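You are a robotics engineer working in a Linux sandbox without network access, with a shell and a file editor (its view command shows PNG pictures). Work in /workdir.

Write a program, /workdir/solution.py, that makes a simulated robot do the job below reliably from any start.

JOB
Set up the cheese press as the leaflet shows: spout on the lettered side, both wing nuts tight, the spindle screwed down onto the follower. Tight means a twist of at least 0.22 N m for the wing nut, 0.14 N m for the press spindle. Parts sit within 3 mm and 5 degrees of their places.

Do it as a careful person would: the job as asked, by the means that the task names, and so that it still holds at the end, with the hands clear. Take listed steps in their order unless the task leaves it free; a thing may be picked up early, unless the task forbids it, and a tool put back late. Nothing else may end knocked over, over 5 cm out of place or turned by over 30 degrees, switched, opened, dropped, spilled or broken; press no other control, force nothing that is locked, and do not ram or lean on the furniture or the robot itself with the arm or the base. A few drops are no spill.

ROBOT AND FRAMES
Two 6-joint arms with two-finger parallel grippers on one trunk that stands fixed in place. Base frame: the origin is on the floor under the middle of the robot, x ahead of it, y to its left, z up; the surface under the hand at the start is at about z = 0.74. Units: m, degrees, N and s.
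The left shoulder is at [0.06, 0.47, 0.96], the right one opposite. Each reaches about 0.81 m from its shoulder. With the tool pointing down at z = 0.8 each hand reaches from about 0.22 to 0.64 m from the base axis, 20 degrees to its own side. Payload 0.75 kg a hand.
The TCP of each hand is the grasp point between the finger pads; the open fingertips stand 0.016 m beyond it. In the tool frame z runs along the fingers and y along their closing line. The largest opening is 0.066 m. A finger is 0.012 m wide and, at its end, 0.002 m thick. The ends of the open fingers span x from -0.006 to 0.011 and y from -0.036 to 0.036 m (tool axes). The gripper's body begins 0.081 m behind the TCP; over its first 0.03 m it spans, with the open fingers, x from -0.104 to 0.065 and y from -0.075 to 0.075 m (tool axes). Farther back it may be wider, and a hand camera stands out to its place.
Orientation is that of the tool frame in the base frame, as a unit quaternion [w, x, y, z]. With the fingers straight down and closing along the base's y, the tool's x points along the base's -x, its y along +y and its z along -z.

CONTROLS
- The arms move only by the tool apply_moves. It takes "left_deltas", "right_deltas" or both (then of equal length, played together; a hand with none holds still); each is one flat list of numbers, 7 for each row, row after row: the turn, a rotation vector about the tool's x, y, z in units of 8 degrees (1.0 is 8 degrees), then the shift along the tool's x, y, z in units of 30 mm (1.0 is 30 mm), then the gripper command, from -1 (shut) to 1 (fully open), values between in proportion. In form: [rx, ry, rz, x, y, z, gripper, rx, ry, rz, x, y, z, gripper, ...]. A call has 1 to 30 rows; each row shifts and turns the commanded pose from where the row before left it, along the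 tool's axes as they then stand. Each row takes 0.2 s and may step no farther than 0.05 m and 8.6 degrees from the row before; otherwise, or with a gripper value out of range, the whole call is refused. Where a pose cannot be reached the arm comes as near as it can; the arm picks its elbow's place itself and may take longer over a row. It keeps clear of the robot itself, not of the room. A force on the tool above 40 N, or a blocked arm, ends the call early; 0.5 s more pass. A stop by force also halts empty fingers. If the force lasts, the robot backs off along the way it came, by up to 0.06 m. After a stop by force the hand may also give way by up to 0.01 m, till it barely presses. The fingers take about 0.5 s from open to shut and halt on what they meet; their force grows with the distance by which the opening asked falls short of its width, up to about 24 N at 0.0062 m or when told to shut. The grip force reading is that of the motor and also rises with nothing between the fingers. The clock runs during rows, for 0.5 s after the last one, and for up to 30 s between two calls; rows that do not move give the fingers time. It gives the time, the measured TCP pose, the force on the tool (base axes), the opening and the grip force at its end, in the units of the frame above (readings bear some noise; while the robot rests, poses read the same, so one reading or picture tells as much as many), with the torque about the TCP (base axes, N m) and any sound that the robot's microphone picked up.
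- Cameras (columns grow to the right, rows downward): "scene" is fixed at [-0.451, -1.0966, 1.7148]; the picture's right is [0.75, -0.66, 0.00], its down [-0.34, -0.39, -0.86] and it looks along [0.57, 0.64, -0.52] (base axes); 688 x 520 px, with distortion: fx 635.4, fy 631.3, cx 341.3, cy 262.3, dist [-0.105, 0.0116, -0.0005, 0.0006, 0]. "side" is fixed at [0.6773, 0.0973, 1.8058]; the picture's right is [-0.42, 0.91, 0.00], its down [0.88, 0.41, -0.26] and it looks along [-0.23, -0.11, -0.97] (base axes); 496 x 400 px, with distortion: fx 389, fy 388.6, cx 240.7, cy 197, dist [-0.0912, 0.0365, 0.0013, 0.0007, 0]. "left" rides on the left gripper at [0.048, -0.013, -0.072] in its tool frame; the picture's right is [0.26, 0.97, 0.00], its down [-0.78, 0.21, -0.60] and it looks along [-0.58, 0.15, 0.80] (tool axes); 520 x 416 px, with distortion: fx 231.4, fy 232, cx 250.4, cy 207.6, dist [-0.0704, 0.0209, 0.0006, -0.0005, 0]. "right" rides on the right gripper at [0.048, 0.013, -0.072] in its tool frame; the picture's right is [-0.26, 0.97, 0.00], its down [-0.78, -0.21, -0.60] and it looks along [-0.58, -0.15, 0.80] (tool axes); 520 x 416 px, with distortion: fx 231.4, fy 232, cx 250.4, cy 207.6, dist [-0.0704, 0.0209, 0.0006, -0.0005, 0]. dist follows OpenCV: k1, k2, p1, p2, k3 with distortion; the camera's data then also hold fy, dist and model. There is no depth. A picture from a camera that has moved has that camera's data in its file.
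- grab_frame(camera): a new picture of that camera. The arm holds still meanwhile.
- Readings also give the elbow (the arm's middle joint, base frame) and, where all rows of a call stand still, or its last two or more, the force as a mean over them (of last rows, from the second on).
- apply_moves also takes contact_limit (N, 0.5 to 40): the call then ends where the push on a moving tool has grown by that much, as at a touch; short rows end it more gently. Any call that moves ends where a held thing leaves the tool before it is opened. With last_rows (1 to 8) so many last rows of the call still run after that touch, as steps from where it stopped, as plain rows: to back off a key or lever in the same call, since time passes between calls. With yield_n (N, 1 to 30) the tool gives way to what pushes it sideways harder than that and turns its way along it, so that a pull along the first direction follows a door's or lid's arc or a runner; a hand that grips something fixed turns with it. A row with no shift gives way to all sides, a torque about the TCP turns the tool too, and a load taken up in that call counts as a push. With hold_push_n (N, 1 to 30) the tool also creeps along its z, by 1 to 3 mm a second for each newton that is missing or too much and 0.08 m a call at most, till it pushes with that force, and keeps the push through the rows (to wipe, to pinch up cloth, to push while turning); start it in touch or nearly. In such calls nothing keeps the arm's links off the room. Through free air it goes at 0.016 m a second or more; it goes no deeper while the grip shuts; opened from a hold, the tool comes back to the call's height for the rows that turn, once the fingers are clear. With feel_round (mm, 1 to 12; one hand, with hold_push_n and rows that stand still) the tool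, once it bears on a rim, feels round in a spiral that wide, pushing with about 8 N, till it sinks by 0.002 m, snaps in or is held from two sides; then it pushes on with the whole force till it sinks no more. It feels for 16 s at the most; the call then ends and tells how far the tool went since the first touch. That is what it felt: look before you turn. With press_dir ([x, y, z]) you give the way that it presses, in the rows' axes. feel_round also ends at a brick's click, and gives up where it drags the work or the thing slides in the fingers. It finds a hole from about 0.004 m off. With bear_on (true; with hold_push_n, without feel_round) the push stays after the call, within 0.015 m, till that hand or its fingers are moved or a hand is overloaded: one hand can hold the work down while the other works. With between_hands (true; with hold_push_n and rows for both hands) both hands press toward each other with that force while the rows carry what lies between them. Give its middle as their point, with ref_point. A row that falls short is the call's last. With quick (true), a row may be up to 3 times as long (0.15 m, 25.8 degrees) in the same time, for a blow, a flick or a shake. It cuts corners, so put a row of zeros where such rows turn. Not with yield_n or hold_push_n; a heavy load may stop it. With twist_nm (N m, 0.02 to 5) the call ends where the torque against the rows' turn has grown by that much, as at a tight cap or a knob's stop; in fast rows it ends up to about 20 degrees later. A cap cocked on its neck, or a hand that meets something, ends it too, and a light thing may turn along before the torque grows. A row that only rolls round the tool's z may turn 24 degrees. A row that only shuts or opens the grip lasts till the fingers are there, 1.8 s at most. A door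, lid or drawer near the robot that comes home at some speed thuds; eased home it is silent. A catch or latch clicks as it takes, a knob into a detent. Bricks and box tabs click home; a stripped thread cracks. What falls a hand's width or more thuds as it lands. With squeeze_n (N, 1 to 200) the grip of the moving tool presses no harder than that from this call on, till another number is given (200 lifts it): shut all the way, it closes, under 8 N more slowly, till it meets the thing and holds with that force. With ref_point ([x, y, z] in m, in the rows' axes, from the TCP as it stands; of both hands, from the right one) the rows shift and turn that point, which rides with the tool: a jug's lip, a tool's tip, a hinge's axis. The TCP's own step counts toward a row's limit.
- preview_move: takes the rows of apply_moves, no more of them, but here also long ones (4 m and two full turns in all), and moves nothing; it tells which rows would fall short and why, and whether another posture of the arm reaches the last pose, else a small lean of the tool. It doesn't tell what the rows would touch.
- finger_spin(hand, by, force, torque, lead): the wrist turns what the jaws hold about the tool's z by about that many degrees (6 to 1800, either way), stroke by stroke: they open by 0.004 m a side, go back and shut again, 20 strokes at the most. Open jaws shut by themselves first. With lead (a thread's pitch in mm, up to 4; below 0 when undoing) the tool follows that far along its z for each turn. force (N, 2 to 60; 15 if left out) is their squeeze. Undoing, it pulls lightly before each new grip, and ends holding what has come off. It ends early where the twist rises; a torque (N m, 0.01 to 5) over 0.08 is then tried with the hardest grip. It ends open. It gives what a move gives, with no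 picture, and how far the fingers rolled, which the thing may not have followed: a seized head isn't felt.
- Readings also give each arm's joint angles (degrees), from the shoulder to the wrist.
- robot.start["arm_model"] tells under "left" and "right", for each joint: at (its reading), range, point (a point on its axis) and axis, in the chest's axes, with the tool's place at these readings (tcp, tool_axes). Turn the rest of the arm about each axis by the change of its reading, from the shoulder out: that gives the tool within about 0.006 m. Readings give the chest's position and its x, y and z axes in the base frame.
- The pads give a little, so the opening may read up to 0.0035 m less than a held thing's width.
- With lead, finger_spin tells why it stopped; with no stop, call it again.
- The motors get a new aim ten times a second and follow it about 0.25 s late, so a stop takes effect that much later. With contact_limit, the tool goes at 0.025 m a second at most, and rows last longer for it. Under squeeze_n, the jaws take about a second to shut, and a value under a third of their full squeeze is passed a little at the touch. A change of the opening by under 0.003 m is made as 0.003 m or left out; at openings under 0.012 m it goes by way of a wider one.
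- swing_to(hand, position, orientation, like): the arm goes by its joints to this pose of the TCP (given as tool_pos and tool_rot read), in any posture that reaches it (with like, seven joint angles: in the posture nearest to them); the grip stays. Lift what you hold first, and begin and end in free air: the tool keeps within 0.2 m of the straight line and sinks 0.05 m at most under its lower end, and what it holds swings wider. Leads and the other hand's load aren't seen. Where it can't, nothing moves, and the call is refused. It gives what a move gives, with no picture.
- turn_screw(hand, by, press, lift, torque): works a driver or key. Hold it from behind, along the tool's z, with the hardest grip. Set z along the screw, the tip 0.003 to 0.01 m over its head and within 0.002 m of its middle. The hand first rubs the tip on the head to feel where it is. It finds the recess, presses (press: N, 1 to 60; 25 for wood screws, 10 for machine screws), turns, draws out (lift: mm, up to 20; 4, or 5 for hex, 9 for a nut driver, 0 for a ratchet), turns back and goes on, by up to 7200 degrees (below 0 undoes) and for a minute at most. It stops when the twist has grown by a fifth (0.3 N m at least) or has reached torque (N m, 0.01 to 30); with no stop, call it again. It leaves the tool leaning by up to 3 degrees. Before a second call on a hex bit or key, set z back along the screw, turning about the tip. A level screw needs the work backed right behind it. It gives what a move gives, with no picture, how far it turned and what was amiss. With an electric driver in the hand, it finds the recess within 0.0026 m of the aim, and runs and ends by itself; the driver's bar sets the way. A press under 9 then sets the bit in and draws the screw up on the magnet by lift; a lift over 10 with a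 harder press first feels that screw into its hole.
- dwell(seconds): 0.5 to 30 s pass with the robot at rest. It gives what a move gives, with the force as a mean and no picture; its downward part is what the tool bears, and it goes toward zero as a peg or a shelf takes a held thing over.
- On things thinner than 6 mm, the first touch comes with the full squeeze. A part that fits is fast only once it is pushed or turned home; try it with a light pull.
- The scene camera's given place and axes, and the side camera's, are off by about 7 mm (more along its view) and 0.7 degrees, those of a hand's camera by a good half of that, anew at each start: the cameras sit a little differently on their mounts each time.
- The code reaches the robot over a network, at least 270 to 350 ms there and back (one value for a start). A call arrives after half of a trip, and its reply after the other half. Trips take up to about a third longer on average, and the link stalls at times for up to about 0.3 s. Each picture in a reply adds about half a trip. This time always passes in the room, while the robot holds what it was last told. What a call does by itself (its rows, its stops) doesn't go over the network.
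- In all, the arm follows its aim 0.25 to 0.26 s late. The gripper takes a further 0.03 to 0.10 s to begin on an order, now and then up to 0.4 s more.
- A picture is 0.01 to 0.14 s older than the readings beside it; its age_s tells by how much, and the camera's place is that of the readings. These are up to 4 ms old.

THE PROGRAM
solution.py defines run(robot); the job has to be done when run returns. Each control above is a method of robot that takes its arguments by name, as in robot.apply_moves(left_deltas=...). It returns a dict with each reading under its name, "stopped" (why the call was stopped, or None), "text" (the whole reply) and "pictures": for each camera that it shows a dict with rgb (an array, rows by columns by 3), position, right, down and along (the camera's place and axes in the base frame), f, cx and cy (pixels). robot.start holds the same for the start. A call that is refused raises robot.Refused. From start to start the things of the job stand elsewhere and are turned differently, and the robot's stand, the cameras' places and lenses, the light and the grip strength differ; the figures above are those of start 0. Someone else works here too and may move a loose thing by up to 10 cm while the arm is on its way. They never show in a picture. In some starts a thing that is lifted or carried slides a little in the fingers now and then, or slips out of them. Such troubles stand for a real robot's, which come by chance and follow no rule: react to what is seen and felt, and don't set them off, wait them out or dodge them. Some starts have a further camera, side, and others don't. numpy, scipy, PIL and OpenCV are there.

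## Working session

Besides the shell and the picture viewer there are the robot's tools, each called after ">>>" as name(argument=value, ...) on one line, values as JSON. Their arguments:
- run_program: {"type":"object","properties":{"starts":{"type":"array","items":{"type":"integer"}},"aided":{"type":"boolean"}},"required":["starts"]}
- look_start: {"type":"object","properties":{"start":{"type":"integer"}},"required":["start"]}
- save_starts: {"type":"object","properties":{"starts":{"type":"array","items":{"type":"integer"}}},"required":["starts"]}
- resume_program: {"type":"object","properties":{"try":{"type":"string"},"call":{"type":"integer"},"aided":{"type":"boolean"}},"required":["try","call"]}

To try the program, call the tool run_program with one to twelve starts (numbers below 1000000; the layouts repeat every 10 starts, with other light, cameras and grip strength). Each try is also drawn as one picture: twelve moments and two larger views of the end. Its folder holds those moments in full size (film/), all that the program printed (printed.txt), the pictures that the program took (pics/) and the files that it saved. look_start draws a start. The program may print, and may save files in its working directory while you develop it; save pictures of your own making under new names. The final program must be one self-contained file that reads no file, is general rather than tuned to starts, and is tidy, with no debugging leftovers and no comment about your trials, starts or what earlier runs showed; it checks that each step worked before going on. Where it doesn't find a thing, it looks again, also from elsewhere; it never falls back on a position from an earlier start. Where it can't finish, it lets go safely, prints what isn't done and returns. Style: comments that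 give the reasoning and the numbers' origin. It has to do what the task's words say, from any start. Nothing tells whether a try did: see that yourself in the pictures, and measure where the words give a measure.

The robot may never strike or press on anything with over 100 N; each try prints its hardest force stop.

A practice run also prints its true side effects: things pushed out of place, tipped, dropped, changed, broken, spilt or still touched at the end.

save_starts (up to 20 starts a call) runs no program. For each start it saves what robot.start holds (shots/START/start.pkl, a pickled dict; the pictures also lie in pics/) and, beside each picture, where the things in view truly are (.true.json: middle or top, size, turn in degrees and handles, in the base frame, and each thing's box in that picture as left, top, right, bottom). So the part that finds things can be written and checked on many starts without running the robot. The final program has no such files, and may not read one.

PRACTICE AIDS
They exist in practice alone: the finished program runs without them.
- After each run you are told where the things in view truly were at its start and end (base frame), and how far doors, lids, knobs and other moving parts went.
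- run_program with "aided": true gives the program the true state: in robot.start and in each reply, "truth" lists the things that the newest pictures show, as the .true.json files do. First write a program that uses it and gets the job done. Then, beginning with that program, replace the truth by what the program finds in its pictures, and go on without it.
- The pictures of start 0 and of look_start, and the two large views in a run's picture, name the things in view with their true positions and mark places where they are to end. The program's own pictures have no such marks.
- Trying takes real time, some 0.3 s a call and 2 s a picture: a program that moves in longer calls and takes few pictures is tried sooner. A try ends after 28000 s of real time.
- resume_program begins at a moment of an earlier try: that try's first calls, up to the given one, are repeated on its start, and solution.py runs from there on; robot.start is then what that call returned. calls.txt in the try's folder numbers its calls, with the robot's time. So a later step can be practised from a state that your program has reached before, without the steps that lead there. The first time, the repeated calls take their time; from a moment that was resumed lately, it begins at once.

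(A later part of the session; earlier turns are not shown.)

```bash
cd /workdir; cat src/f_sight.py src/g_skills.py
```

```text
# ------------------------------------------------------------------ looking

# How far a thing may have been nudged or pushed on its support, or have slid between the pads.
NUDGED, PUSHED = spread([4, 4, 0.3], [0.2, 0.2, 4]), spread([15, 15, 0.3], [0.2, 0.2, 6])
SLID = spread([4, 0.5, 4], [1.5, 7, 2])
# Tool poses (x, y, z, azimuth, lean, roll) from which the left camera sees its side of the table. They are higher
# than all parts. The right arm takes them mirrored.
SURVEY = ((0.27, 0.36, 1.04, 0, 0, 0), (0.28, 0.1, 1.04, 0, 0, 0), (0.43, 0.06, 1.04, -20, 15, 20),
          (0.46, 0.3, 1.02, 0, 10, 0), (0.64, 0.3, 1.02, -20, 20, 50), (0.55, 0.48, 1.0, -80, 20, 0),
          (0.38, 0.42, 1.0, -60, 25, 0))
# The middle of what the fingers leave free of a picture, as a direction in the tool frame.
SIGHT = place(turn(Y, -15), Z)
HALF_TURN = turn(Z, 180)
# The shade of lettered wood varies more than this, that of plain wood less (see marks).
LETTERED = 0.012


def resting_slack(tumble, mm=3, degrees=4):
    """What is unknown of a thing that has been laid on its support in one of its ways."""
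    return spread([mm, mm, 0.4 + tumble / 3], [0.15 + tumble, 0.15 + tumble, degrees])


def shows(view, thing):
    """Whether the thing was in the picture about where it was expected."""
    return view.fits.get(thing, 0) > thing.shape.trust - 0.08


class Finder(Planner):
    """Finds the things and keeps their poses up to date."""

    def named(self, name):
        return [thing for thing in self.things if thing.name == name]

    @property
    def base(self):
        return self.named('base')[0]

    def nearest_hands(self, thing):
        return sorted(self.hands, key=lambda hand: norm(thing.pose[:3, 3] - SHOULDER[hand.side]))

    def attach(self, thing, parent, deviations, pose=None):
        """From now on the thing moves with the parent (None: it stands in the room)."""
        pose = thing.pose if pose is None else pose
        thing.parent, thing.local = parent, inv(parent.pose) @ pose if parent else pose
        self.belief.put(thing, deviations)

    def blockers(self, thing, view):
        other = self.other(view.hand)
        return [(each.shape, each.pose) for each in self.things
                if each is not thing and not (thing.name == 'tip' and each is thing.parent)
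                ] + [(GRIPPER, other.pose), (fingers_shape(round(other.gap, 3)), other.pose)]

    def look(self, hand, *doubtful, view=None):
        """Takes a picture and measures all known things in it. The view tells how well each of them fitted.

        The doubtful ones may have been nudged or have slid in the fingers."""
        view = view or hand.picture()
        for thing in sorted(self.things + self.tips, key=lambda thing: (thing in doubtful, -thing.shape.radius)):
            if thing.name != 'leaflet':
                self.measure(view, thing, thing in doubtful)
        return view

    def measure(self, view, thing, doubtful=False):
        if norm(view.eye - thing.pose[:3, 3]) > 0.3 + 3 * thing.shape.radius:
            return
        covariance, blockers = self.belief.relative(thing, view.camera)[1], self.blockers(thing, view)
        fit = view.fit(thing.shape, thing.pose, covariance, blockers)
        if fit.points <= 20:
            return
        slacks, least = [SLID if isinstance(thing.parent, Hand) else NUDGED] * doubtful, thing.shape.trust + 0.07
        if thing.name == 'base' and fit.points > 60 and fit.quality < 0.45:
            # Work on the press can push it unnoticed.
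            slacks, least = [NUDGED, PUSHED], 0.75
        for slack in slacks:
            if fit.quality < 0.8:
                effect = thing.effect(thing.pose[:3, 3]) * slack
                wide = view.fit(thing.shape, thing.pose, covariance + effect @ effect.T, blockers)
                if wide.quality > max(least, fit.quality + 0.12):
                    self.belief.fade(thing, 1, slack)
                    fit = wide
        view.fits[thing] = fit.quality
        if fit.quality > thing.shape.trust:
            self.belief.learn(thing, view.camera, fit)

    def sightings(self, view, kind, thing=None):
        """Searches the view for that kind, wherever no known thing but the one that is sought stands.

        A thing that was known before may have fallen since."""
        looks = fallen_looks(kind) if thing else LOOKS[kind]
        known = [other for other in self.things if other is not thing and other.parent is not thing or not thing]
        # The arm's own errors tilt and lift the table in the picture.
        arm = self.belief.effect(view.camera, view.eye)
        tilt = np.sqrt(np.diag(arm @ self.belief.covariance @ arm.T)) * [0, 0, 1, 1, 1, 0]
        slack = np.hypot(resting_slack(looks.tumble), tilt + 0.15 * tilt[3] * np.array([1, 1, 1, 0, 0, 0]))
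        return Search(view, kind, looks, known, self.chance).sightings(slack)

    def adopt(self, thing, sighting, anew=True):
        """Takes the sighting for the thing: as its new place, or as one more measurement of the old one."""
        view, pose = sighting.view, sighting.view.camera.pose @ sighting.local
        if thing.name == 'base' and thing in self.things and pose[:3, 0] @ thing.pose[:3, 0] < 0:
            pose = pose @ HALF_TURN
        if anew:
            looks = fallen_looks(thing.name)
            tumble = looks.tumble * (angle_between(pose[:3, 2], Z) > 30)
            level = pose if tumble else shift(pose[:3, 3]) @ turn(Z, heading(pose[:3, 0]))
            search = Search(view, thing.name, looks, [other for other in self.things if other is not thing], self.chance)
            self.attach(thing, None, resting_slack(tumble, 30, 20), search.settled(level[None].copy())[0])
        fit = view.fit(thing.shape, pose, np.diag(spread(2, 1) ** 2), self.blockers(thing, view))
        if thing.name != 'leaflet':
            offset = twist_between(thing.pose, pose)
            self.belief.learn(thing, view.camera, fit._replace(pull=fit.pull + fit.information @ offset))

    def recalled(self, views):
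        """Yields older views, each with its arm reckoned to be where it then was."""
        now = [hand.angles for hand in self.hands]
        for view in views:
            view.hand.moved_to(view.angles)
            yield view
        for hand, angles in zip(self.hands, now):
            hand.moved_to(angles)

    def tour(self, hand, scatter=0):
        """Yields views from the survey poses, which are scattered by so much for a second look."""
        sign = 1 if hand is self.left else -1
        self.withdraw(self.other(hand))
        for pose in SURVEY:
            x, y, z, azimuth, lean, roll = pose + scatter * self.chance.normal(0, [0.04, 0.05, 0, 25, 6, 25])
            angles = hand.aim(shift(x, sign * y, z + 0.03 * scatter) @ pointing(sign * azimuth, lean, sign * roll))
            if angles is not None and self.way_to(hand, angles):
                self.travel(hand, angles)
                yield hand.picture()

    def survey(self):
        """Finds all things. The base, seen from everywhere, first tells how far off each arm's joints read."""
        for scatter in (0, 1, 1, 1):
            views = [view for hand in (self.right, self.left) for view in self.tour(hand, scatter)]
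            for kind in LOOKS:
                for _ in range(self.missing(kind) * (kind == 'base' or bool(self.things))):
                    self.discover(kind, views)
            for view in self.recalled(views):
                self.look(view.hand, view=view)
            missing = [kind for kind in LOOKS if self.missing(kind)]
            if not missing or missing == ['leaflet']:
                return
        raise Trouble('did not find: ' + ', '.join(missing))

    def missing(self, kind):
        return 1 + (kind in PAIRS) - len(self.named(kind))

    def discover(self, kind, views):
        found = [max(seen, key=lambda sighting: sighting.merit)
                 for view in self.recalled(views) if (seen := self.sightings(view, kind))]
        found.sort(key=lambda sighting: -sighting.merit)
        thing = Thing(kind, SHAPES[kind])
        for sighting, view in zip(found, self.recalled([sighting.view for sighting in found]), strict=True):
            if thing not in self.things:
                self.adopt(thing, sighting)
                self.things.append(thing)
            elif kind == 'base' and norm((view.camera.pose @ sighting.local - thing.pose)[:3, 3]) < 0.08:
                self.adopt(thing, sighting, anew=False)

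    def vantage(self, hand, point, distance, side=Z, avoid=(), coming=()):
        """Motor angles with which the camera sees the point from about that side, or None.

        It shuns the sides of the points to avoid, and keeps off the obstacles that are coming."""
        obstacles = self.obstacles(hand)

        def hindrance(angles, eye):
            around = point + (eye - point) * 0.1 + 0.012 * np.array([X, -X, Y, -Y, Z])
            hidden = np.any([shape.hides(place(inv(pose), around), place(inv(pose), eye))
                             for shape, pose in obstacles if shape.distance(place(inv(pose), point[None])) > 0.003], 0)
            return 3 * hidden.mean() if self.room_at(hand, angles, [*obstacles, *coming]) > 0.02 else np.inf

        options = []
        for azimuth, lean, roll, far in itertools.product(range(0, 360, 30), range(0, 76, 15), (0, -60, 60, 180), (1, 1.3, 1.7)):
            tool = pointing(azimuth, lean, roll)
            back = -place(tool, SIGHT)
            eye = point + far * distance * back
            tool[:3, 3] = eye - place(tool, hand.camera.local[:3, 3])
            if strain(hand.side, tool) < np.inf and (angles := hand.aim(tool)) is not None:
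                cost = 0.5 * strain(hand.side, tool) + far + angle_between(back, side) / 40 + abs(angles - hand.angles).max() / 300
                cost += 2 * any(angle_between(back, old - point) < 25 for old in avoid)
                options.append((cost, functools.partial(hindrance, angles, eye), angles))
        return cheapest(options)

    def look_at(self, hand, thing, point=None, distance=None, side=Z, avoid=()):
        point = place(thing.pose, thing.shape.middle) if point is None else point
        angles = self.vantage(hand, point, distance or 0.14 + thing.shape.radius, side, avoid)
        if angles is None:
            raise Trouble(f'the {hand.side} camera gets no view of the {thing.name}')
        self.travel(hand, angles)
        return self.look(hand, thing)

    def watch(self, hand, point, distance, poses):
        """Has the other camera look at the point across this hand's line of sight, clear of its poses to come."""
        other, across = self.other(hand), np.cross(Z, point - hand.camera.pose[:3, 3])
        across = across / norm(across) * np.sign(across @ (SHOULDER[other.side] - point))
        coming = [(shape, pose) for pose in poses for shape in (GRIPPER, fingers_shape(FULL_GAP))]
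        angles = self.vantage(other, point, distance, across + (3 * distance - 0.1) * Z, coming=coming)
        if angles is None or not self.way_to(other, angles):
            return self.withdraw(other)
        self.travel(other, angles)

    def find(self, hand, thing):
        """Finds a thing that may have been moved or dropped: first where it was, then all over the table."""
        def views():
            eyes = []
            for distance in (0.16, 0.28, 0.25):
                with contextlib.suppress(Trouble):
                    yield self.look_at(hand, thing, distance=distance + thing.shape.radius, avoid=eyes)
                    eyes.append(hand.camera.pose[:3, 3])
            for each, scatter in itertools.product((hand, self.other(hand)), (0, 1)):
                for view in self.tour(each, scatter):
                    yield self.look(each, view=view)

        for view in views():
            found, last, eye = self.sightings(view, thing.name, thing), thing.pose, view.eye
            if found:
                self.adopt(thing, max(found, key=lambda sighting: sighting.merit))
                if norm((thing.pose - last)[:3, 3]) > 0.02:
                    # A new place has to hold up from another side.
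                    view = self.look_at(self.nearest_hands(thing)[0], thing, avoid=[eye])
                    if not shows(view, thing):
                        self.attach(thing, None, NUDGED, last)
                        continue
            if found or view.fits.get(thing, 0) > thing.shape.trust + 0.1:
                if thing.name == 'crossbar':
                    self.find_flange(hand, thing)
                thing.lost = False
                return
        raise Trouble(f'the {thing.name} is nowhere to be seen')

    def find_flange(self, hand, crossbar):
        """The crossbar's outline is the same either way up; only its upper face shows the flange of the bush."""
        view = self.look_at(hand, crossbar, distance=0.14, side=crossbar.pose[:3, 2] + 1.1 * Z)
        poses = [crossbar.pose, crossbar.pose @ shift(0, 0, BAR_HEIGHT) @ turn(X, 180)]
        shown, hidden = sorted(poses, key=lambda pose: angle_between(pose[:3, 2], view.eye - pose[:3, 3]))
        fit = view.fit(FLANGE, shown, np.diag(spread(0.7, 0.5) ** 2))
        say('flange', fit.points, fit.quality, angle_between(shown[:3, 2], view.eye - shown[:3, 3]))
        crossbar.local = shown if fit.quality > 0.7 else hidden

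    def marks(self, face):
        """How much the shade varies where the lettering would be if the base stood so; None if no hand sees there."""
        spots = grid(np.arange(-0.112, -0.04, 0.001), [-BASE_HALF[1]], np.arange(0.009, 0.02, 0.001))
        for hand in sorted(self.hands, key=lambda hand: norm(place(self.base.pose @ face, spots[0]) - SHOULDER[hand.side])):
            with contextlib.suppress(Trouble):
                self.withdraw(self.other(hand))
                pose = self.base.pose @ face
                view = self.look_at(hand, self.base, place(pose, spots.mean(0)), 0.13, 0.6 * Z - pose[:3, 1])
                pose = self.base.pose @ face
                points, eye = place(pose, spots), place(inv(pose), view.eye) - spots.mean(0)
                hidden = np.any([shape.hides(place(inv(at), points), place(inv(at), view.eye), 0.003)
                                 for shape, at in self.blockers(self.base, view)], 0) | ~view.free(view.project(points))
                say('marks', hand.side, eye, hidden.mean())
                # Letters run together at less than 0.5 px a mm.
                if hidden.mean() < 0.4 and -eye[1] * view.focal[0] / (eye @ eye) > 500:
                    shade = np.log(view.sample(view.project(points)).mean(1) + 8).reshape(-1, 11)
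                    return np.median(abs(shade - cv2.blur(shade, (1, 9))).ravel()[~hidden])
        return None

    def read_lettering(self):
        """Turns the base's frame round if the lettering is on its other long side."""
        faces = sorted((np.eye(4), HALF_TURN), key=lambda face: -(self.base.pose @ face)[0, 1])
        marks = [self.marks(face) for face in faces]
        say('lettering', marks)
        if marks == [None, None]:
            raise Trouble('neither long side of the base can be seen')
        self.base.local = self.base.local @ faces[np.argmax([LETTERED if mark is None else mark for mark in marks])]
        self.tips = [self.belief.put(Thing('tip', SHAPES['tip'], self.base, shift(sign * ROD_X, 0, ROD_TOP)),
                                     spread([0.7, 0.7, 0.3], 0.05)) for sign in SIGNS]

    def withdraw(self, hand):
        if abs(hand.angles - rest_angles(hand.side)).max() > 5:
            self.travel(hand, rest_angles(hand.side))


# ------------------------------------------------------------------ skills

# A tool pose in the thing's frame, the gap that holding it reads as, the gap to come and go with, and a price.
# If the tool is canted against the faces that it pinches, their normal is given too.
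Grasp = namedtuple('Grasp', 'local width opening price normal', defaults=[None])
HOVER = 0.04


def lies(thing):
    return angle_between(thing.pose[:3, 2], Z) > 30


def by_pose(function):
    """Remembers the results for poses, which come up many times where a thing is round."""
    results = {}

    def remembered(pose, *rest):
        key = (pose.round(4) + 0.0).tobytes(), *rest
        if key not in results:
            results[key] = function(pose, *rest)
        return results[key]
    return remembered


class Worker(Finder):
    """Takes hold of things and sets them down."""

    def choose(self, hand, thing, grasps, targets, rise=HOVER):
        """The grasp and the target pose with which arm and fingers have most room at both ends, or None.

        The other hand gets out of the way first."""
        self.withdraw(self.other(hand))
        others = self.obstacles(hand, ignore=[thing])

        @by_pose
        def effort(tool, height):
            return (strain(hand.side, tool) + strain(hand.side, raised(tool, height))) / 2

        @by_pose
        def crowding(tool, width, opening, height):
            room = min(self.room_at(hand, angles, others, gap) + 0.05 * h
                       for h, gap in ((0, width), (0, opening), (height / 2, opening), (height, opening))
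                       if (angles := hand.aim(raised(tool, h))) is not None)
            return 2 * np.exp(-room / 0.004) if room > 0.0005 else np.inf

        def crowdings(grasp, start, end):
            first = crowding(start, grasp.width, grasp.opening, HOVER)
            return first if first == np.inf else first + crowding(end, grasp.width, grasp.opening, rise)

        options = []
        for grasp in grasps:
            start = thing.pose @ grasp.local
            if effort(start, HOVER) < np.inf:
                for target in targets:
                    end = target @ grasp.local
                    cost = grasp.price + effort(start, HOVER) + effort(end, rise) + angle_between(target[:3, 2], Z) / 25
                    options.append((cost, functools.partial(crowdings, grasp, start, end), (grasp, target)))
        return cheapest(options)

    def reach(self, hand, thing, grasp):
        """Brings the open fingers round the thing, measuring it on the way."""
        self.travel(hand, raised(thing.pose @ grasp.local, HOVER))
        if not shows(self.look(hand, thing), thing):
            thing.lost = True
            raise Trouble(f'the {thing.name} is not where it was')
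        hand.grip(grasp.opening)
        hand.settle(raised(thing.pose @ grasp.local, HOVER / 2), 0.002)
        self.look(hand, thing)
        hand.settle(thing.pose @ grasp.local, 0.0015, tries=3)

    def take(self, hand, thing, grasp):
        """Picks the thing up, and sees how it sits in the fingers."""
        self.reach(hand, thing, grasp)
        hand.grip(0)
        if not max(grasp.width - 0.004, 0.001) < hand.gap < grasp.width + 0.003:
            thing.lost = True
            raise Trouble(f'the fingers closed to {hand.gap * 1000:.1f} mm on the {thing.name}')
        # The pads centre the thing and square it up; only along their faces may it lie off.
        local = inv(grasp.local)
        local[[0, 2], 3] = (inv(hand.pose) @ thing.pose)[[0, 2], 3]
        if grasp.normal is not None:
            normal = local[:3, :3] @ grasp.normal
            local = turn(np.cross(normal, Y) * np.sign(normal[1]), np.degrees(1)) @ local
        thing.picked_at = thing.pose
        self.attach(thing, hand, spread([1.5, 0.5, 1.5], [1.5, 3, 2]), hand.pose @ local)
        hand.held, hand.grasp = thing, grasp._replace(width=hand.gap)
        hand.move(raised(hand.pose, HOVER))
        self.look(hand, thing)

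    def release(self, hand, parent=None, rise=HOVER):
        thing, hand.held = hand.held, None
        thing.lost = False
        hand.relax()
        self.attach(thing, parent, spread(1.5, [1, 1, 1.5]))
        hand.grip(hand.grasp.opening)
        hand.move(raised(hand.pose, rise))
        hand.grip(FULL_GAP)
```

```bash
cd /workdir; cat src/h_drag.py src/i_parts.py src/j_job.py
```

```text
# ------------------------------------------------------- bringing the base near

# Pulled by one rod, the base trails like a cart whose axle lies this far behind that rod (measured).
TRAIL = 0.209
# How far from its shoulder an upright tool gets over the nuts with ease, and at all. The filled mold is the
# heaviest part; 12 cm beyond the third distance the shoulder cannot lift it.
UPRIGHT_REACH, UPRIGHT_LIMIT, LADEN_REACH = 0.53, 0.552, 0.55


def ground_points(things):
    """Points along the things' outlines on the table, a centimetre apart, and a few inside."""
    points = []
    for thing in things:
        skin = place(thing.pose, thing.shape.skin)[:, :2]
        corners = skin[np.resize(hull := ConvexHull(skin).vertices, len(hull) + 1)]
        along = np.r_[0, np.cumsum(norm(np.diff(corners, axis=0), axis=1))]
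        outline = np.array([np.interp(np.arange(0, along[-1], 0.01), along, axis) for axis in corners.T]).T
        points += [outline, (outline[::6] + outline.mean(0)) / 2]
    return np.vstack(points)


def base_room(rods, points, platform=True):
    """For pairs of rod places (n, 2, 2), the base's distance from the points and the robot's platform."""
    middle, along = rods.mean(1), (rods[:, 1] - rods[:, 0]) / (2 * ROD_X)
    across = along[:, ::-1] * [-1, 1]
    out = [np.maximum(abs(way @ points.T - (way * middle).sum(1)[:, None]) - half, 0)
           for way, half in zip((along, across), BASE_HALF)]
    rear = middle[:, 0] - np.maximum(BASE_HALF[0] * abs(along[:, 0]) + BASE_HALF[1] * abs(across[:, 0]),
                                     SPOUT_LENGTH * across[:, 0] + 0.014 * abs(along[:, 0]))
    return np.minimum(np.hypot(*out).min(1), rear - PLATFORM_EDGE if platform else np.inf)


def too_far_from_right(rods):
    """The right hand works on both rods."""
    return np.maximum(norm(rods - SHOULDER['right'][:2], axis=2).max(1) - UPRIGHT_REACH, 0)


def too_far_from_both(rods):
    """The left hand works on the base's middle."""
    return 0.4 * np.maximum(norm(rods.mean(1) - SHOULDER['left'][:2], axis=1) - LADEN_REACH, 0) + too_far_from_right(rods)


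def dragged(rods, pulled, steps):
    """The rods' places after each of the steps (n, 2), by which the rod with that index (n) is pulled."""
    every = np.arange(len(rods))
    hitch = rods[every, pulled]
    axle = hitch + (rods[every, 1 - pulled] - hitch) * TRAIL / (2 * ROD_X)
    for step in steps:
        hitch = hitch + step
        back = (axle - hitch) / norm(axle - hitch, axis=1, keepdims=True)
        axle, rods = hitch + TRAIL * back, rods.copy()
        rods[every, pulled], rods[every, 1 - pulled] = hitch, hitch + 2 * ROD_X * back
        yield rods


def can_pull(rods, pulled, laden):
    """For each shoulder, whether a leaning tool gets at the rod; it cannot lean over the mold."""
    hitch = rods[np.arange(len(rods)), pulled]
    arms = hitch - np.array([shoulder[None, :2] for shoulder in SHOULDER.values()])
    reach = norm(arms, axis=2)
    behind = (arms * (hitch - rods.mean(1))).sum(2) / (reach * ROD_X)
    return (reach > 0.25) & (reach < 0.69) & ((behind < 0.6) | (not laden))


def plan_drags(start, points, too_far, laden, possible):
    """A beam search for a few straight pulls: a list of (rod index, the places that both rods pass).

    The costly test whether a hand can make the pull is put to the first one only."""
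    def misfit(rods):
        return too_far(rods) + 0.5 * np.maximum(0.03 - base_room(rods, points), 0) + (base_room(rods, points) < 0.008)

    moves = np.array([(k, length * np.cos(a), length * np.sin(a)) for k in (0, 1)
                      for a in np.arange(24) * np.pi / 12 for length in (0.02, 0.04, 0.07, 0.1, 0.14, 0.19, 0.25)])
    grid = np.mgrid[0.27:0.52:0.012, -0.22:0.15:0.02, 0:2 * np.pi:np.pi / 12].reshape(3, -1).T
    goals = grid[:, None, :2] + np.c_[np.cos(grid[:, 2]), np.sin(grid[:, 2])][:, None] * [[-ROD_X], [ROD_X]]
    misfits = misfit(goals)
    goals = cKDTree(goals[misfits < misfits.min() + 0.004].reshape(-1, 4))
    beam, plans, found = start[None], [[]], [(misfit(start[None])[0], [])]
    for count in range(1, 7):
        # Each further pull has to gain 6 mm.
        if min(score for score, _ in found) < misfits.min() + 0.006 * count:
            break
        parent, move = np.repeat(np.arange(len(beam)), len(moves)), np.tile(moves, (len(beam), 1))
        pulled = move[:, 0].astype(int)
        # Pushing would jack-knife.
        keep = ((beam[parent, pulled] - beam[parent, 1 - pulled]) * move[:, 1:]).sum(1) > -0.7 * ROD_X * norm(move[:, 1:], axis=1)
        parent, move, pulled = parent[keep], move[keep], pulled[keep]
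        ways = np.array(list(dragged(beam[parent], pulled, [move[:, 1:] / 10] * 10)))
        needed = np.clip(base_room(beam, points)[parent] - 0.0005, 0.002, 0.018)
        free = np.flatnonzero(np.all([base_room(rods, points) > needed for rods in ways[1::2]], 0)
                              & (can_pull(beam[parent], pulled, laden) & can_pull(ways[-1], pulled, laden)).any(0))
        order = free[np.argsort(goals.query(ways[-1, free].reshape(-1, 4))[0])]
        order = order[np.sort(np.unique((ways[-1, order] / 0.025).round(), axis=0, return_index=True)[1])][:120]
        if not len(order):
            break
        beam, plans = ways[-1, order], [plans[parent[k]] + [(pulled[k], ways[:, k])] for k in order]
        found += zip(misfit(beam) + 0.006 * count, plans)
    tested = set()
    for _, plan in sorted(found, key=lambda scored: scored[0]):
        if not plan or plan[0][1].tobytes() not in tested and possible(*plan[0]):
            return plan
        tested.add(plan[0][1].tobytes())


# ------------------------------------------------------------ grasps of the parts

AZIMUTHS = range(0, 360, 15)
YAWS = [turn(Z, azimuth) for azimuth in AZIMUTHS]


def wall_grasps(radius, rim, depth, bearings, opening):
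    """Pinches of a round wall. The tool leans along the wall, so that both pads lie flat on it."""
    return [Grasp(turn(Z, bearing) @ shift(radius, 0, rim - depth) @ pointing(side, lean, roll) @ shift(-PAD_X, 0, 0),
                  0.002, opening, (lean / 45) ** 2 + roll / 600)
            for bearing in bearings for side in (-90, 90) for lean in range(0, 50, 8) for roll in (0, 180)]


def round_grasps(heights, leans, width, opening, easy=90):
    return [Grasp(shift(0, 0, height) @ pointing(azimuth, lean, roll) @ shift(-PAD_X, 0, 0), width, opening,
                  (lean / easy) ** 2 + roll / 600)
            for height in heights for azimuth in AZIMUTHS for lean in leans for roll in (0, 180)]


# A tube may sit tighter on its rod than the pads hold it, so it is taken so deep that the palm can push on its top.
PALM = 0.081
GRASPS = {
    # The tray's spout leaves it at a bearing of -90 degrees.
    'tray': wall_grasps(0.0604, 0.0198, -0.001, range(-60, 241, 15), 0.02),
    'mold': wall_grasps(0.0464, 0.085, 0.004, AZIMUTHS, 0.02),
    'follower': round_grasps([0.036], range(0, 90, 8), 0.035, 0.052),
    'tube': round_grasps([TUBE_LENGTH - PALM + 0.006], range(0, 15, 2), 0.0185, 0.04, 8),
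    'crossbar': [Grasp(shift(0, 0, 0.02) @ pointing(azimuth, lean) @ turn(X, cant) @ shift(-PAD_X, 0, 0), 0.033, 0.052,
                       (lean / 40) ** 2 + abs(cant) / 8, Y)
                 for azimuth in (0, 180) for lean in range(-32, 33, 8) for cant in (0, -6, 6, -12, 12)],
    # Only the fingers' last 4 to 6 mm hold the flat washer.
    'washer': [grasp._replace(local=grasp.local @ shift(0, 0, depth - TIP), price=grasp.price - 200 * depth)
               for grasp in round_grasps([WASHER_HEIGHT / 2], range(0, 30, 5), 0.025, 0.04, 20)
               for depth in (0.004, 0.0025, 0.001)]}
# To turn a part, the wrist's axis has to be its own. A firm grip that is a millimetre off would shake the base and
# what lies on it. So the fingers stay 2.5 mm off the nut's hub and push its wings, and only just hold the knob.
NUT_TURNS = [Grasp(shift(0, 0, 0.006 + TIP) @ pointing(azimuth, 0), 0.022, 0.058, 0) for azimuth in (0, 180)]
SPINDLE_TURNS = [Grasp(shift(0, 0, 0.057 + TIP) @ pointing(azimuth, 0), 0.039, 0.058, 0) for azimuth in range(0, 360, 45)]

# Ways to pinch a part that lies on its side: a point, the closing line, the width, by how much the fingertips may
# pass that point and by how much they must, and whether the part can then be turned upright and put in its place.
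Pinch = namedtuple('Pinch', 'point line width most least direct', defaults=[False])
PINCHES = {'nut': [Pinch(0.018 * Z, X, 0.044, 0.012, 0.004, True), Pinch(0.007 * Z, Z, 0.0145, 0.012, 0.003)],
           'spindle': [*[Pinch(0.064 * Z, yaw[:3, 0], 0.04, 0.012, 0.003, True) for yaw in YAWS[:12:3]],
                       Pinch(0.0637 * Z, Z, 0.02, -0.007, -0.012)],
           'tube': [Pinch(TUBE_LENGTH / 2 * Z, yaw[:3, 0], 0.0185, 0.012, 0.004) for yaw in YAWS[:12]],
           'crossbar': [Pinch(0.01 * Z, Z, 0.02, -0.002, -0.008), Pinch(0.01 * Z, Y, 0.033, 0.002, -0.003)],
           'tray': [Pinch(np.array([0, -0.088, 0.011]), X, 0.026, 0.008, 0.002)]}


def grasps_of(thing, direct=False):
    """The thing's own grasps, and pinches from above that lean about their closing line and a little across it."""
    floor, grasps = place(thing.pose, thing.shape.skin)[:, 2].min(), list(GRASPS.get(thing.name, []))
    for pinch in PINCHES.get(thing.name, []):
        line, opening = thing.pose[:3, :3] @ pinch.line, pinch.width + 0.016
        if abs(line[2]) < 0.4 and (pinch.direct or not direct and (lies(thing) or not GRASPS.get(thing.name))):
            for side, lean, cant in itertools.product((-90, 90), range(-50, 51, 5), (0, -10, 10)):
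                tool = shift(place(thing.pose, pinch.point)) @ pointing(heading(line) + side, lean) @ turn(X, cant)
                tool, fingers = tool @ shift(-PAD_X, 0, pinch.most - TIP), fingers_shape(opening)
                back = max(0, floor + 0.0012 - place(tool, fingers.skin)[:, 2].min()) / -tool[2, 2]
                local, askew = inv(thing.pose) @ tool @ shift(0, 0, -back), norm(np.cross(line, tool[:3, 1]))
                if pinch.most - back - askew * pinch.width / 2 > pinch.least and thing.shape.distance(place(local, fingers.skin)) > 0:
                    grasps.append(Grasp(local, pinch.width, opening, 0.5 * (not pinch.direct) + (lean / 50) ** 2 + 3 * askew, pinch.line))
    return grasps


# ------------------------------------------------------- moving things on the table

# The part of the table that the base is to be brought to.
WORKPLACE = grid(np.arange(0.2, 0.49, 0.02), np.arange(-0.33, 0.2, 0.02))

# The tilts at which a fallen thing may be let go, the best first. From these it drops onto its foot; from the last
# one, a crossbar that lay upside down drops onto its side.
RIGHTING = {'tube': (0,), 'mold': (0, 30), 'follower': (0, 30, 55), 'tray': (30, 60), 'crossbar': (30, 45, 115)}
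# The hand that sets each part in its place is the right one, but for these.
LEFT_PARTS = 'tray', 'mold', 'follower'


class Mover(Worker):
    """Gets things to where the arms can work with them."""

    def free_spots(self, hands, thing, poses):
        """The thing, turned as in these poses, at the places on the table near one hand or both that have most room."""
        others = [other for other in self.things if other is not thing]
        near = cKDTree(np.vstack([ground_points(others), *[WORKPLACE] * (len(hands) == 1)]))
        places = grid(np.arange(0.26, 0.55, 0.02), np.arange(-0.64, 0.65, 0.02))
        for hand in hands:
            reach = norm(places - SHOULDER[hand.side][:2], axis=1)
            places = places[(reach > 0.32) & (reach < (0.48 if len(hands) == 1 else 0.57))]
        spots = []
        for pose in poses:
            skin = place(pose, thing.shape.skin)
            pose = shift(*-place(pose, thing.shape.middle)[:2], TABLE - skin[:, 2].min()) @ pose
            outlines = places[:, None] + place(pose, thing.shape.skin[::len(skin) // 30])[:, :2]
            rooms = np.min([near.query(outlines)[0], outlines[..., 0] - PLATFORM_EDGE, 0.7 - abs(outlines[..., 1])], (0, 2))
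            rooms = np.minimum(rooms, 0.1) - 0.03 * norm(places - thing.pose[:2, 3], axis=1)
            spots += [(rooms[k], shift(*places[k], 0) @ pose) for k in np.argsort(-rooms)[:9:4]]
        most = max(room for room, _ in spots)
        return [pose for room, pose in spots if room > most - 0.025]

    def put_down(self, hand, target):
        """Lowers the held thing till it or a fingertip meets the table, and lets go."""
        thing = hand.held
        self.travel(hand, raised(target, HOVER) @ inv(thing.local))
        self.look(hand, thing)
        tool = target @ inv(thing.local)
        lowest = place(tool, fingers_shape(round(hand.grasp.opening, 3)).skin)[:, 2].min()
        hand.move(raised(tool, max(0, TABLE - lowest) - 0.002), 0.005, touching=True)
        say('down', err(target, thing.pose), hand.force, true(self, thing))
        self.release(hand)
        self.find(hand, thing)
        say('found', round(angle_between(thing.pose[:3, 2], Z)), thing.pose[:3, 3], true(self, thing))

    def hand_for(self, thing):
        return self.left if thing.name in LEFT_PARTS else self.right

    def better_places(self, hands, thing):
        """Yields lists of places for the thing: upright if it lies, and else with its foot pointing away from the arm."""
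        for tilt in RIGHTING.get(thing.name, ()) * bool(lies(thing)):
            spots = self.free_spots(hands, thing, [yaw @ turn(X, sign * tilt) for sign in SIGNS for yaw in YAWS[::2]])
            # The steeper the tilt, the more room the lower finger needs.
            yield [raised(spot, 0.0001 * tilt) for spot in spots]
        shoulder = SHOULDER[hands[-1].side]
        yield [spot for spot in self.free_spots(hands, thing, [yaw @ thing.pose for yaw in YAWS])
               if not lies(thing) or abs(wrapped(heading(-spot[:3, 2]) - heading(spot[:3, 3] - shoulder))) < 50]

    def carry(self, hands, thing):
        """The first of the hands moves the thing to a better place for all of them. False if no grasp serves."""
        grasps = grasps_of(thing)
        for spots in self.better_places(hands, thing):
            if choice := self.choose(hands[0], thing, grasps, spots):
                self.take(hands[0], thing, choice[0])
                self.put_down(hands[0], choice[1])
                return True
        return False

    def rearrange(self, thing):
        """Lays a thing down beside the arm that will need it; if need be, the other one passes it over."""
        hand = self.hand_for(thing)
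        if not (self.carry([hand], thing) or self.carry([self.other(hand), hand], thing) and self.carry([hand], thing)):
            raise Trouble(f'no grasp for the {thing.name}')

    def rods(self):
        return place(self.base.pose, np.outer(SIGNS, ROD_X * X))[:, :2]

    def base_at(self, rods):
        return shift(*rods.mean(0), self.base.local[2, 3]) @ turn(Z, heading(rods[1] - rods[0]))

    def pull(self, index, way, ignore=()):
        """The hand and its poses for pulling that rod along the way, or None.

        The rod creeps out of the pads as it turns between them, unless the pull is along their closing line."""
        base, start = self.base, self.base.local
        poses = [start] + [self.base_at(rods) for rods in way]
        hitch = np.array([SIGNS[index] * ROD_X, 0, 0.095])
        course = heading(way[-1, index] - way[0, index])
        turned = wrapped(heading(poses[-1][:2, 0]) - heading(start[:2, 0]))

        def crowding(hand, tools):
            room = np.inf
            for k in (0, 10, 5):
                base.local, angles = poses[k], hand.aim(tools[k])
                others = self.obstacles(hand, ignore, other_hand=False)
                room = min(room, 0 if angles is None else self.room_at(hand, angles, others, 0.05))
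                if room < 0.003:
                    break
            base.local = start
            return 2 * np.exp(-room / 0.01) if room > 0.003 else np.inf

        options = []
        for hand, azimuth, lean, swing in itertools.product(self.hands, AZIMUTHS, (35, 45, 55), range(-60, 61, 20)):
            azimuths = azimuth + np.linspace(0, swing, len(poses))
            if max(strain(hand.side, shift(place(poses[k], hitch)) @ pointing(azimuths[k], lean)) for k in (0, -1)) < np.inf:
                tools = [shift(place(pose, hitch)) @ pointing(a, lean) @ shift(0, 0, 0.004) for pose, a in zip(poses, azimuths)]
                creep = np.mean(np.cos(np.radians(azimuths - course)) ** 2) + abs(swing - turned) / 120
                options.append((max(strain(hand.side, tool) for tool in tools[::2]) + 0.6 * creep,
                                functools.partial(crowding, hand, tools), (hand, tools)))
        return cheapest(options)

    def drag(self, index, way):
        """Pulls the base by one rod, and follows it in the pictures till it is there or the rod is about to be lost."""
        base, (hand, tools) = self.base, self.pull(index, way)
        self.withdraw(self.other(hand))
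        grasp = Grasp(inv(base.pose) @ tools[0], 2 * ROD_RADIUS, 0.05, 0)
        self.reach(hand, base, grasp)
        hand.grip(0)
        stride = int(np.clip(0.04 / norm(twist_between(*tools[:2])[:3]), 1, 5))
        for tool in tools[stride:-1:stride] + tools[-1:] * 2:
            before = hand.pose
            stopped = hand.move(tool, touching=True)
            step = (hand.pose - before)[None, :2, 3]
            base.local = self.base_at(list(dragged(self.rods()[None], np.array([index]), [step / 5] * 5))[-1][0])
            self.belief.fade(base, 1, spread([80, 80, 0], [0, 0, 60]) * (norm(step) + 0.01) * (3 if stopped else 1))
            guess = base.pose
            self.look(hand, base)
            creep = norm(self.rods()[index] - (hand.pose @ shift(0, 0, -0.004))[:2, 3])
            say('drag', err(tool, hand.pose), 'corr', err(guess, base.pose), 'creep', round(creep * 1000, 1), hand.gap, hand.force)
            if stopped or not 0.003 < hand.gap < 0.011 or creep > 0.008:
                break
        hand.relax()
        hand.grip(FULL_GAP)
        self.belief.fade(base, 1, spread([2, 2, 0], [0, 0, 1]))
        hand.move(raised(hand.pose, HOVER) @ shift(0, 0, -0.03))
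        self.look(hand, base)

    def plan(self, too_far, kinds):
        """Pulls for the base as if these kinds of things were gone: a cost, the pulls, and what has to go first.

        Putting a thing aside has to gain 3 mm."""
        loose = [thing for thing in self.things if not thing.parent and thing is not self.base]
        gone = [thing for thing in loose if thing.name in kinds]
        laden = any(thing.parent is self.base for thing in self.things)
        pulls = plan_drags(self.rods(), ground_points([thing for thing in loose if thing not in gone]), too_far, laden,
                           functools.partial(self.pull, ignore=gone))
        swept = np.vstack([self.rods()[None], *[way for _, way in pulls]])
        in_the_way = [thing for thing in gone if pulls and base_room(swept, ground_points([thing]), False).min() < 0.02]
        if pulls and not self.pull(*pulls[0], ignore=in_the_way):
            in_the_way = gone
        say('plan', kinds, too_far(swept[-1:]), [(int(k), way[-1].mean(0).round(3)) for k, way in pulls], [t.name for t in in_the_way])
        return too_far(swept[-1:])[0] + 0.003 * sum(thing.name in LEFT_PARTS for thing in in_the_way), pulls, in_the_way

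    def bring_near(self, too_far):
        """Drags the base to where the arms reach it, planning anew after each pull."""
        crossbar = self.named('crossbar')[0]
        if norm((crossbar.pose[:3, 3] - SHOULDER['right'])[:2]) > 0.5:
            self.rearrange(crossbar)
        for _ in range(16):
            _, pulls, in_the_way = min((self.plan(too_far, kinds) for kinds in (['crossbar'], ['crossbar', *LEFT_PARTS])),
                                       key=lambda plan: plan[0])
            if not pulls:
                return
            if in_the_way:
                self.rearrange(in_the_way[0])
            else:
                self.drag(*pulls[0])
```

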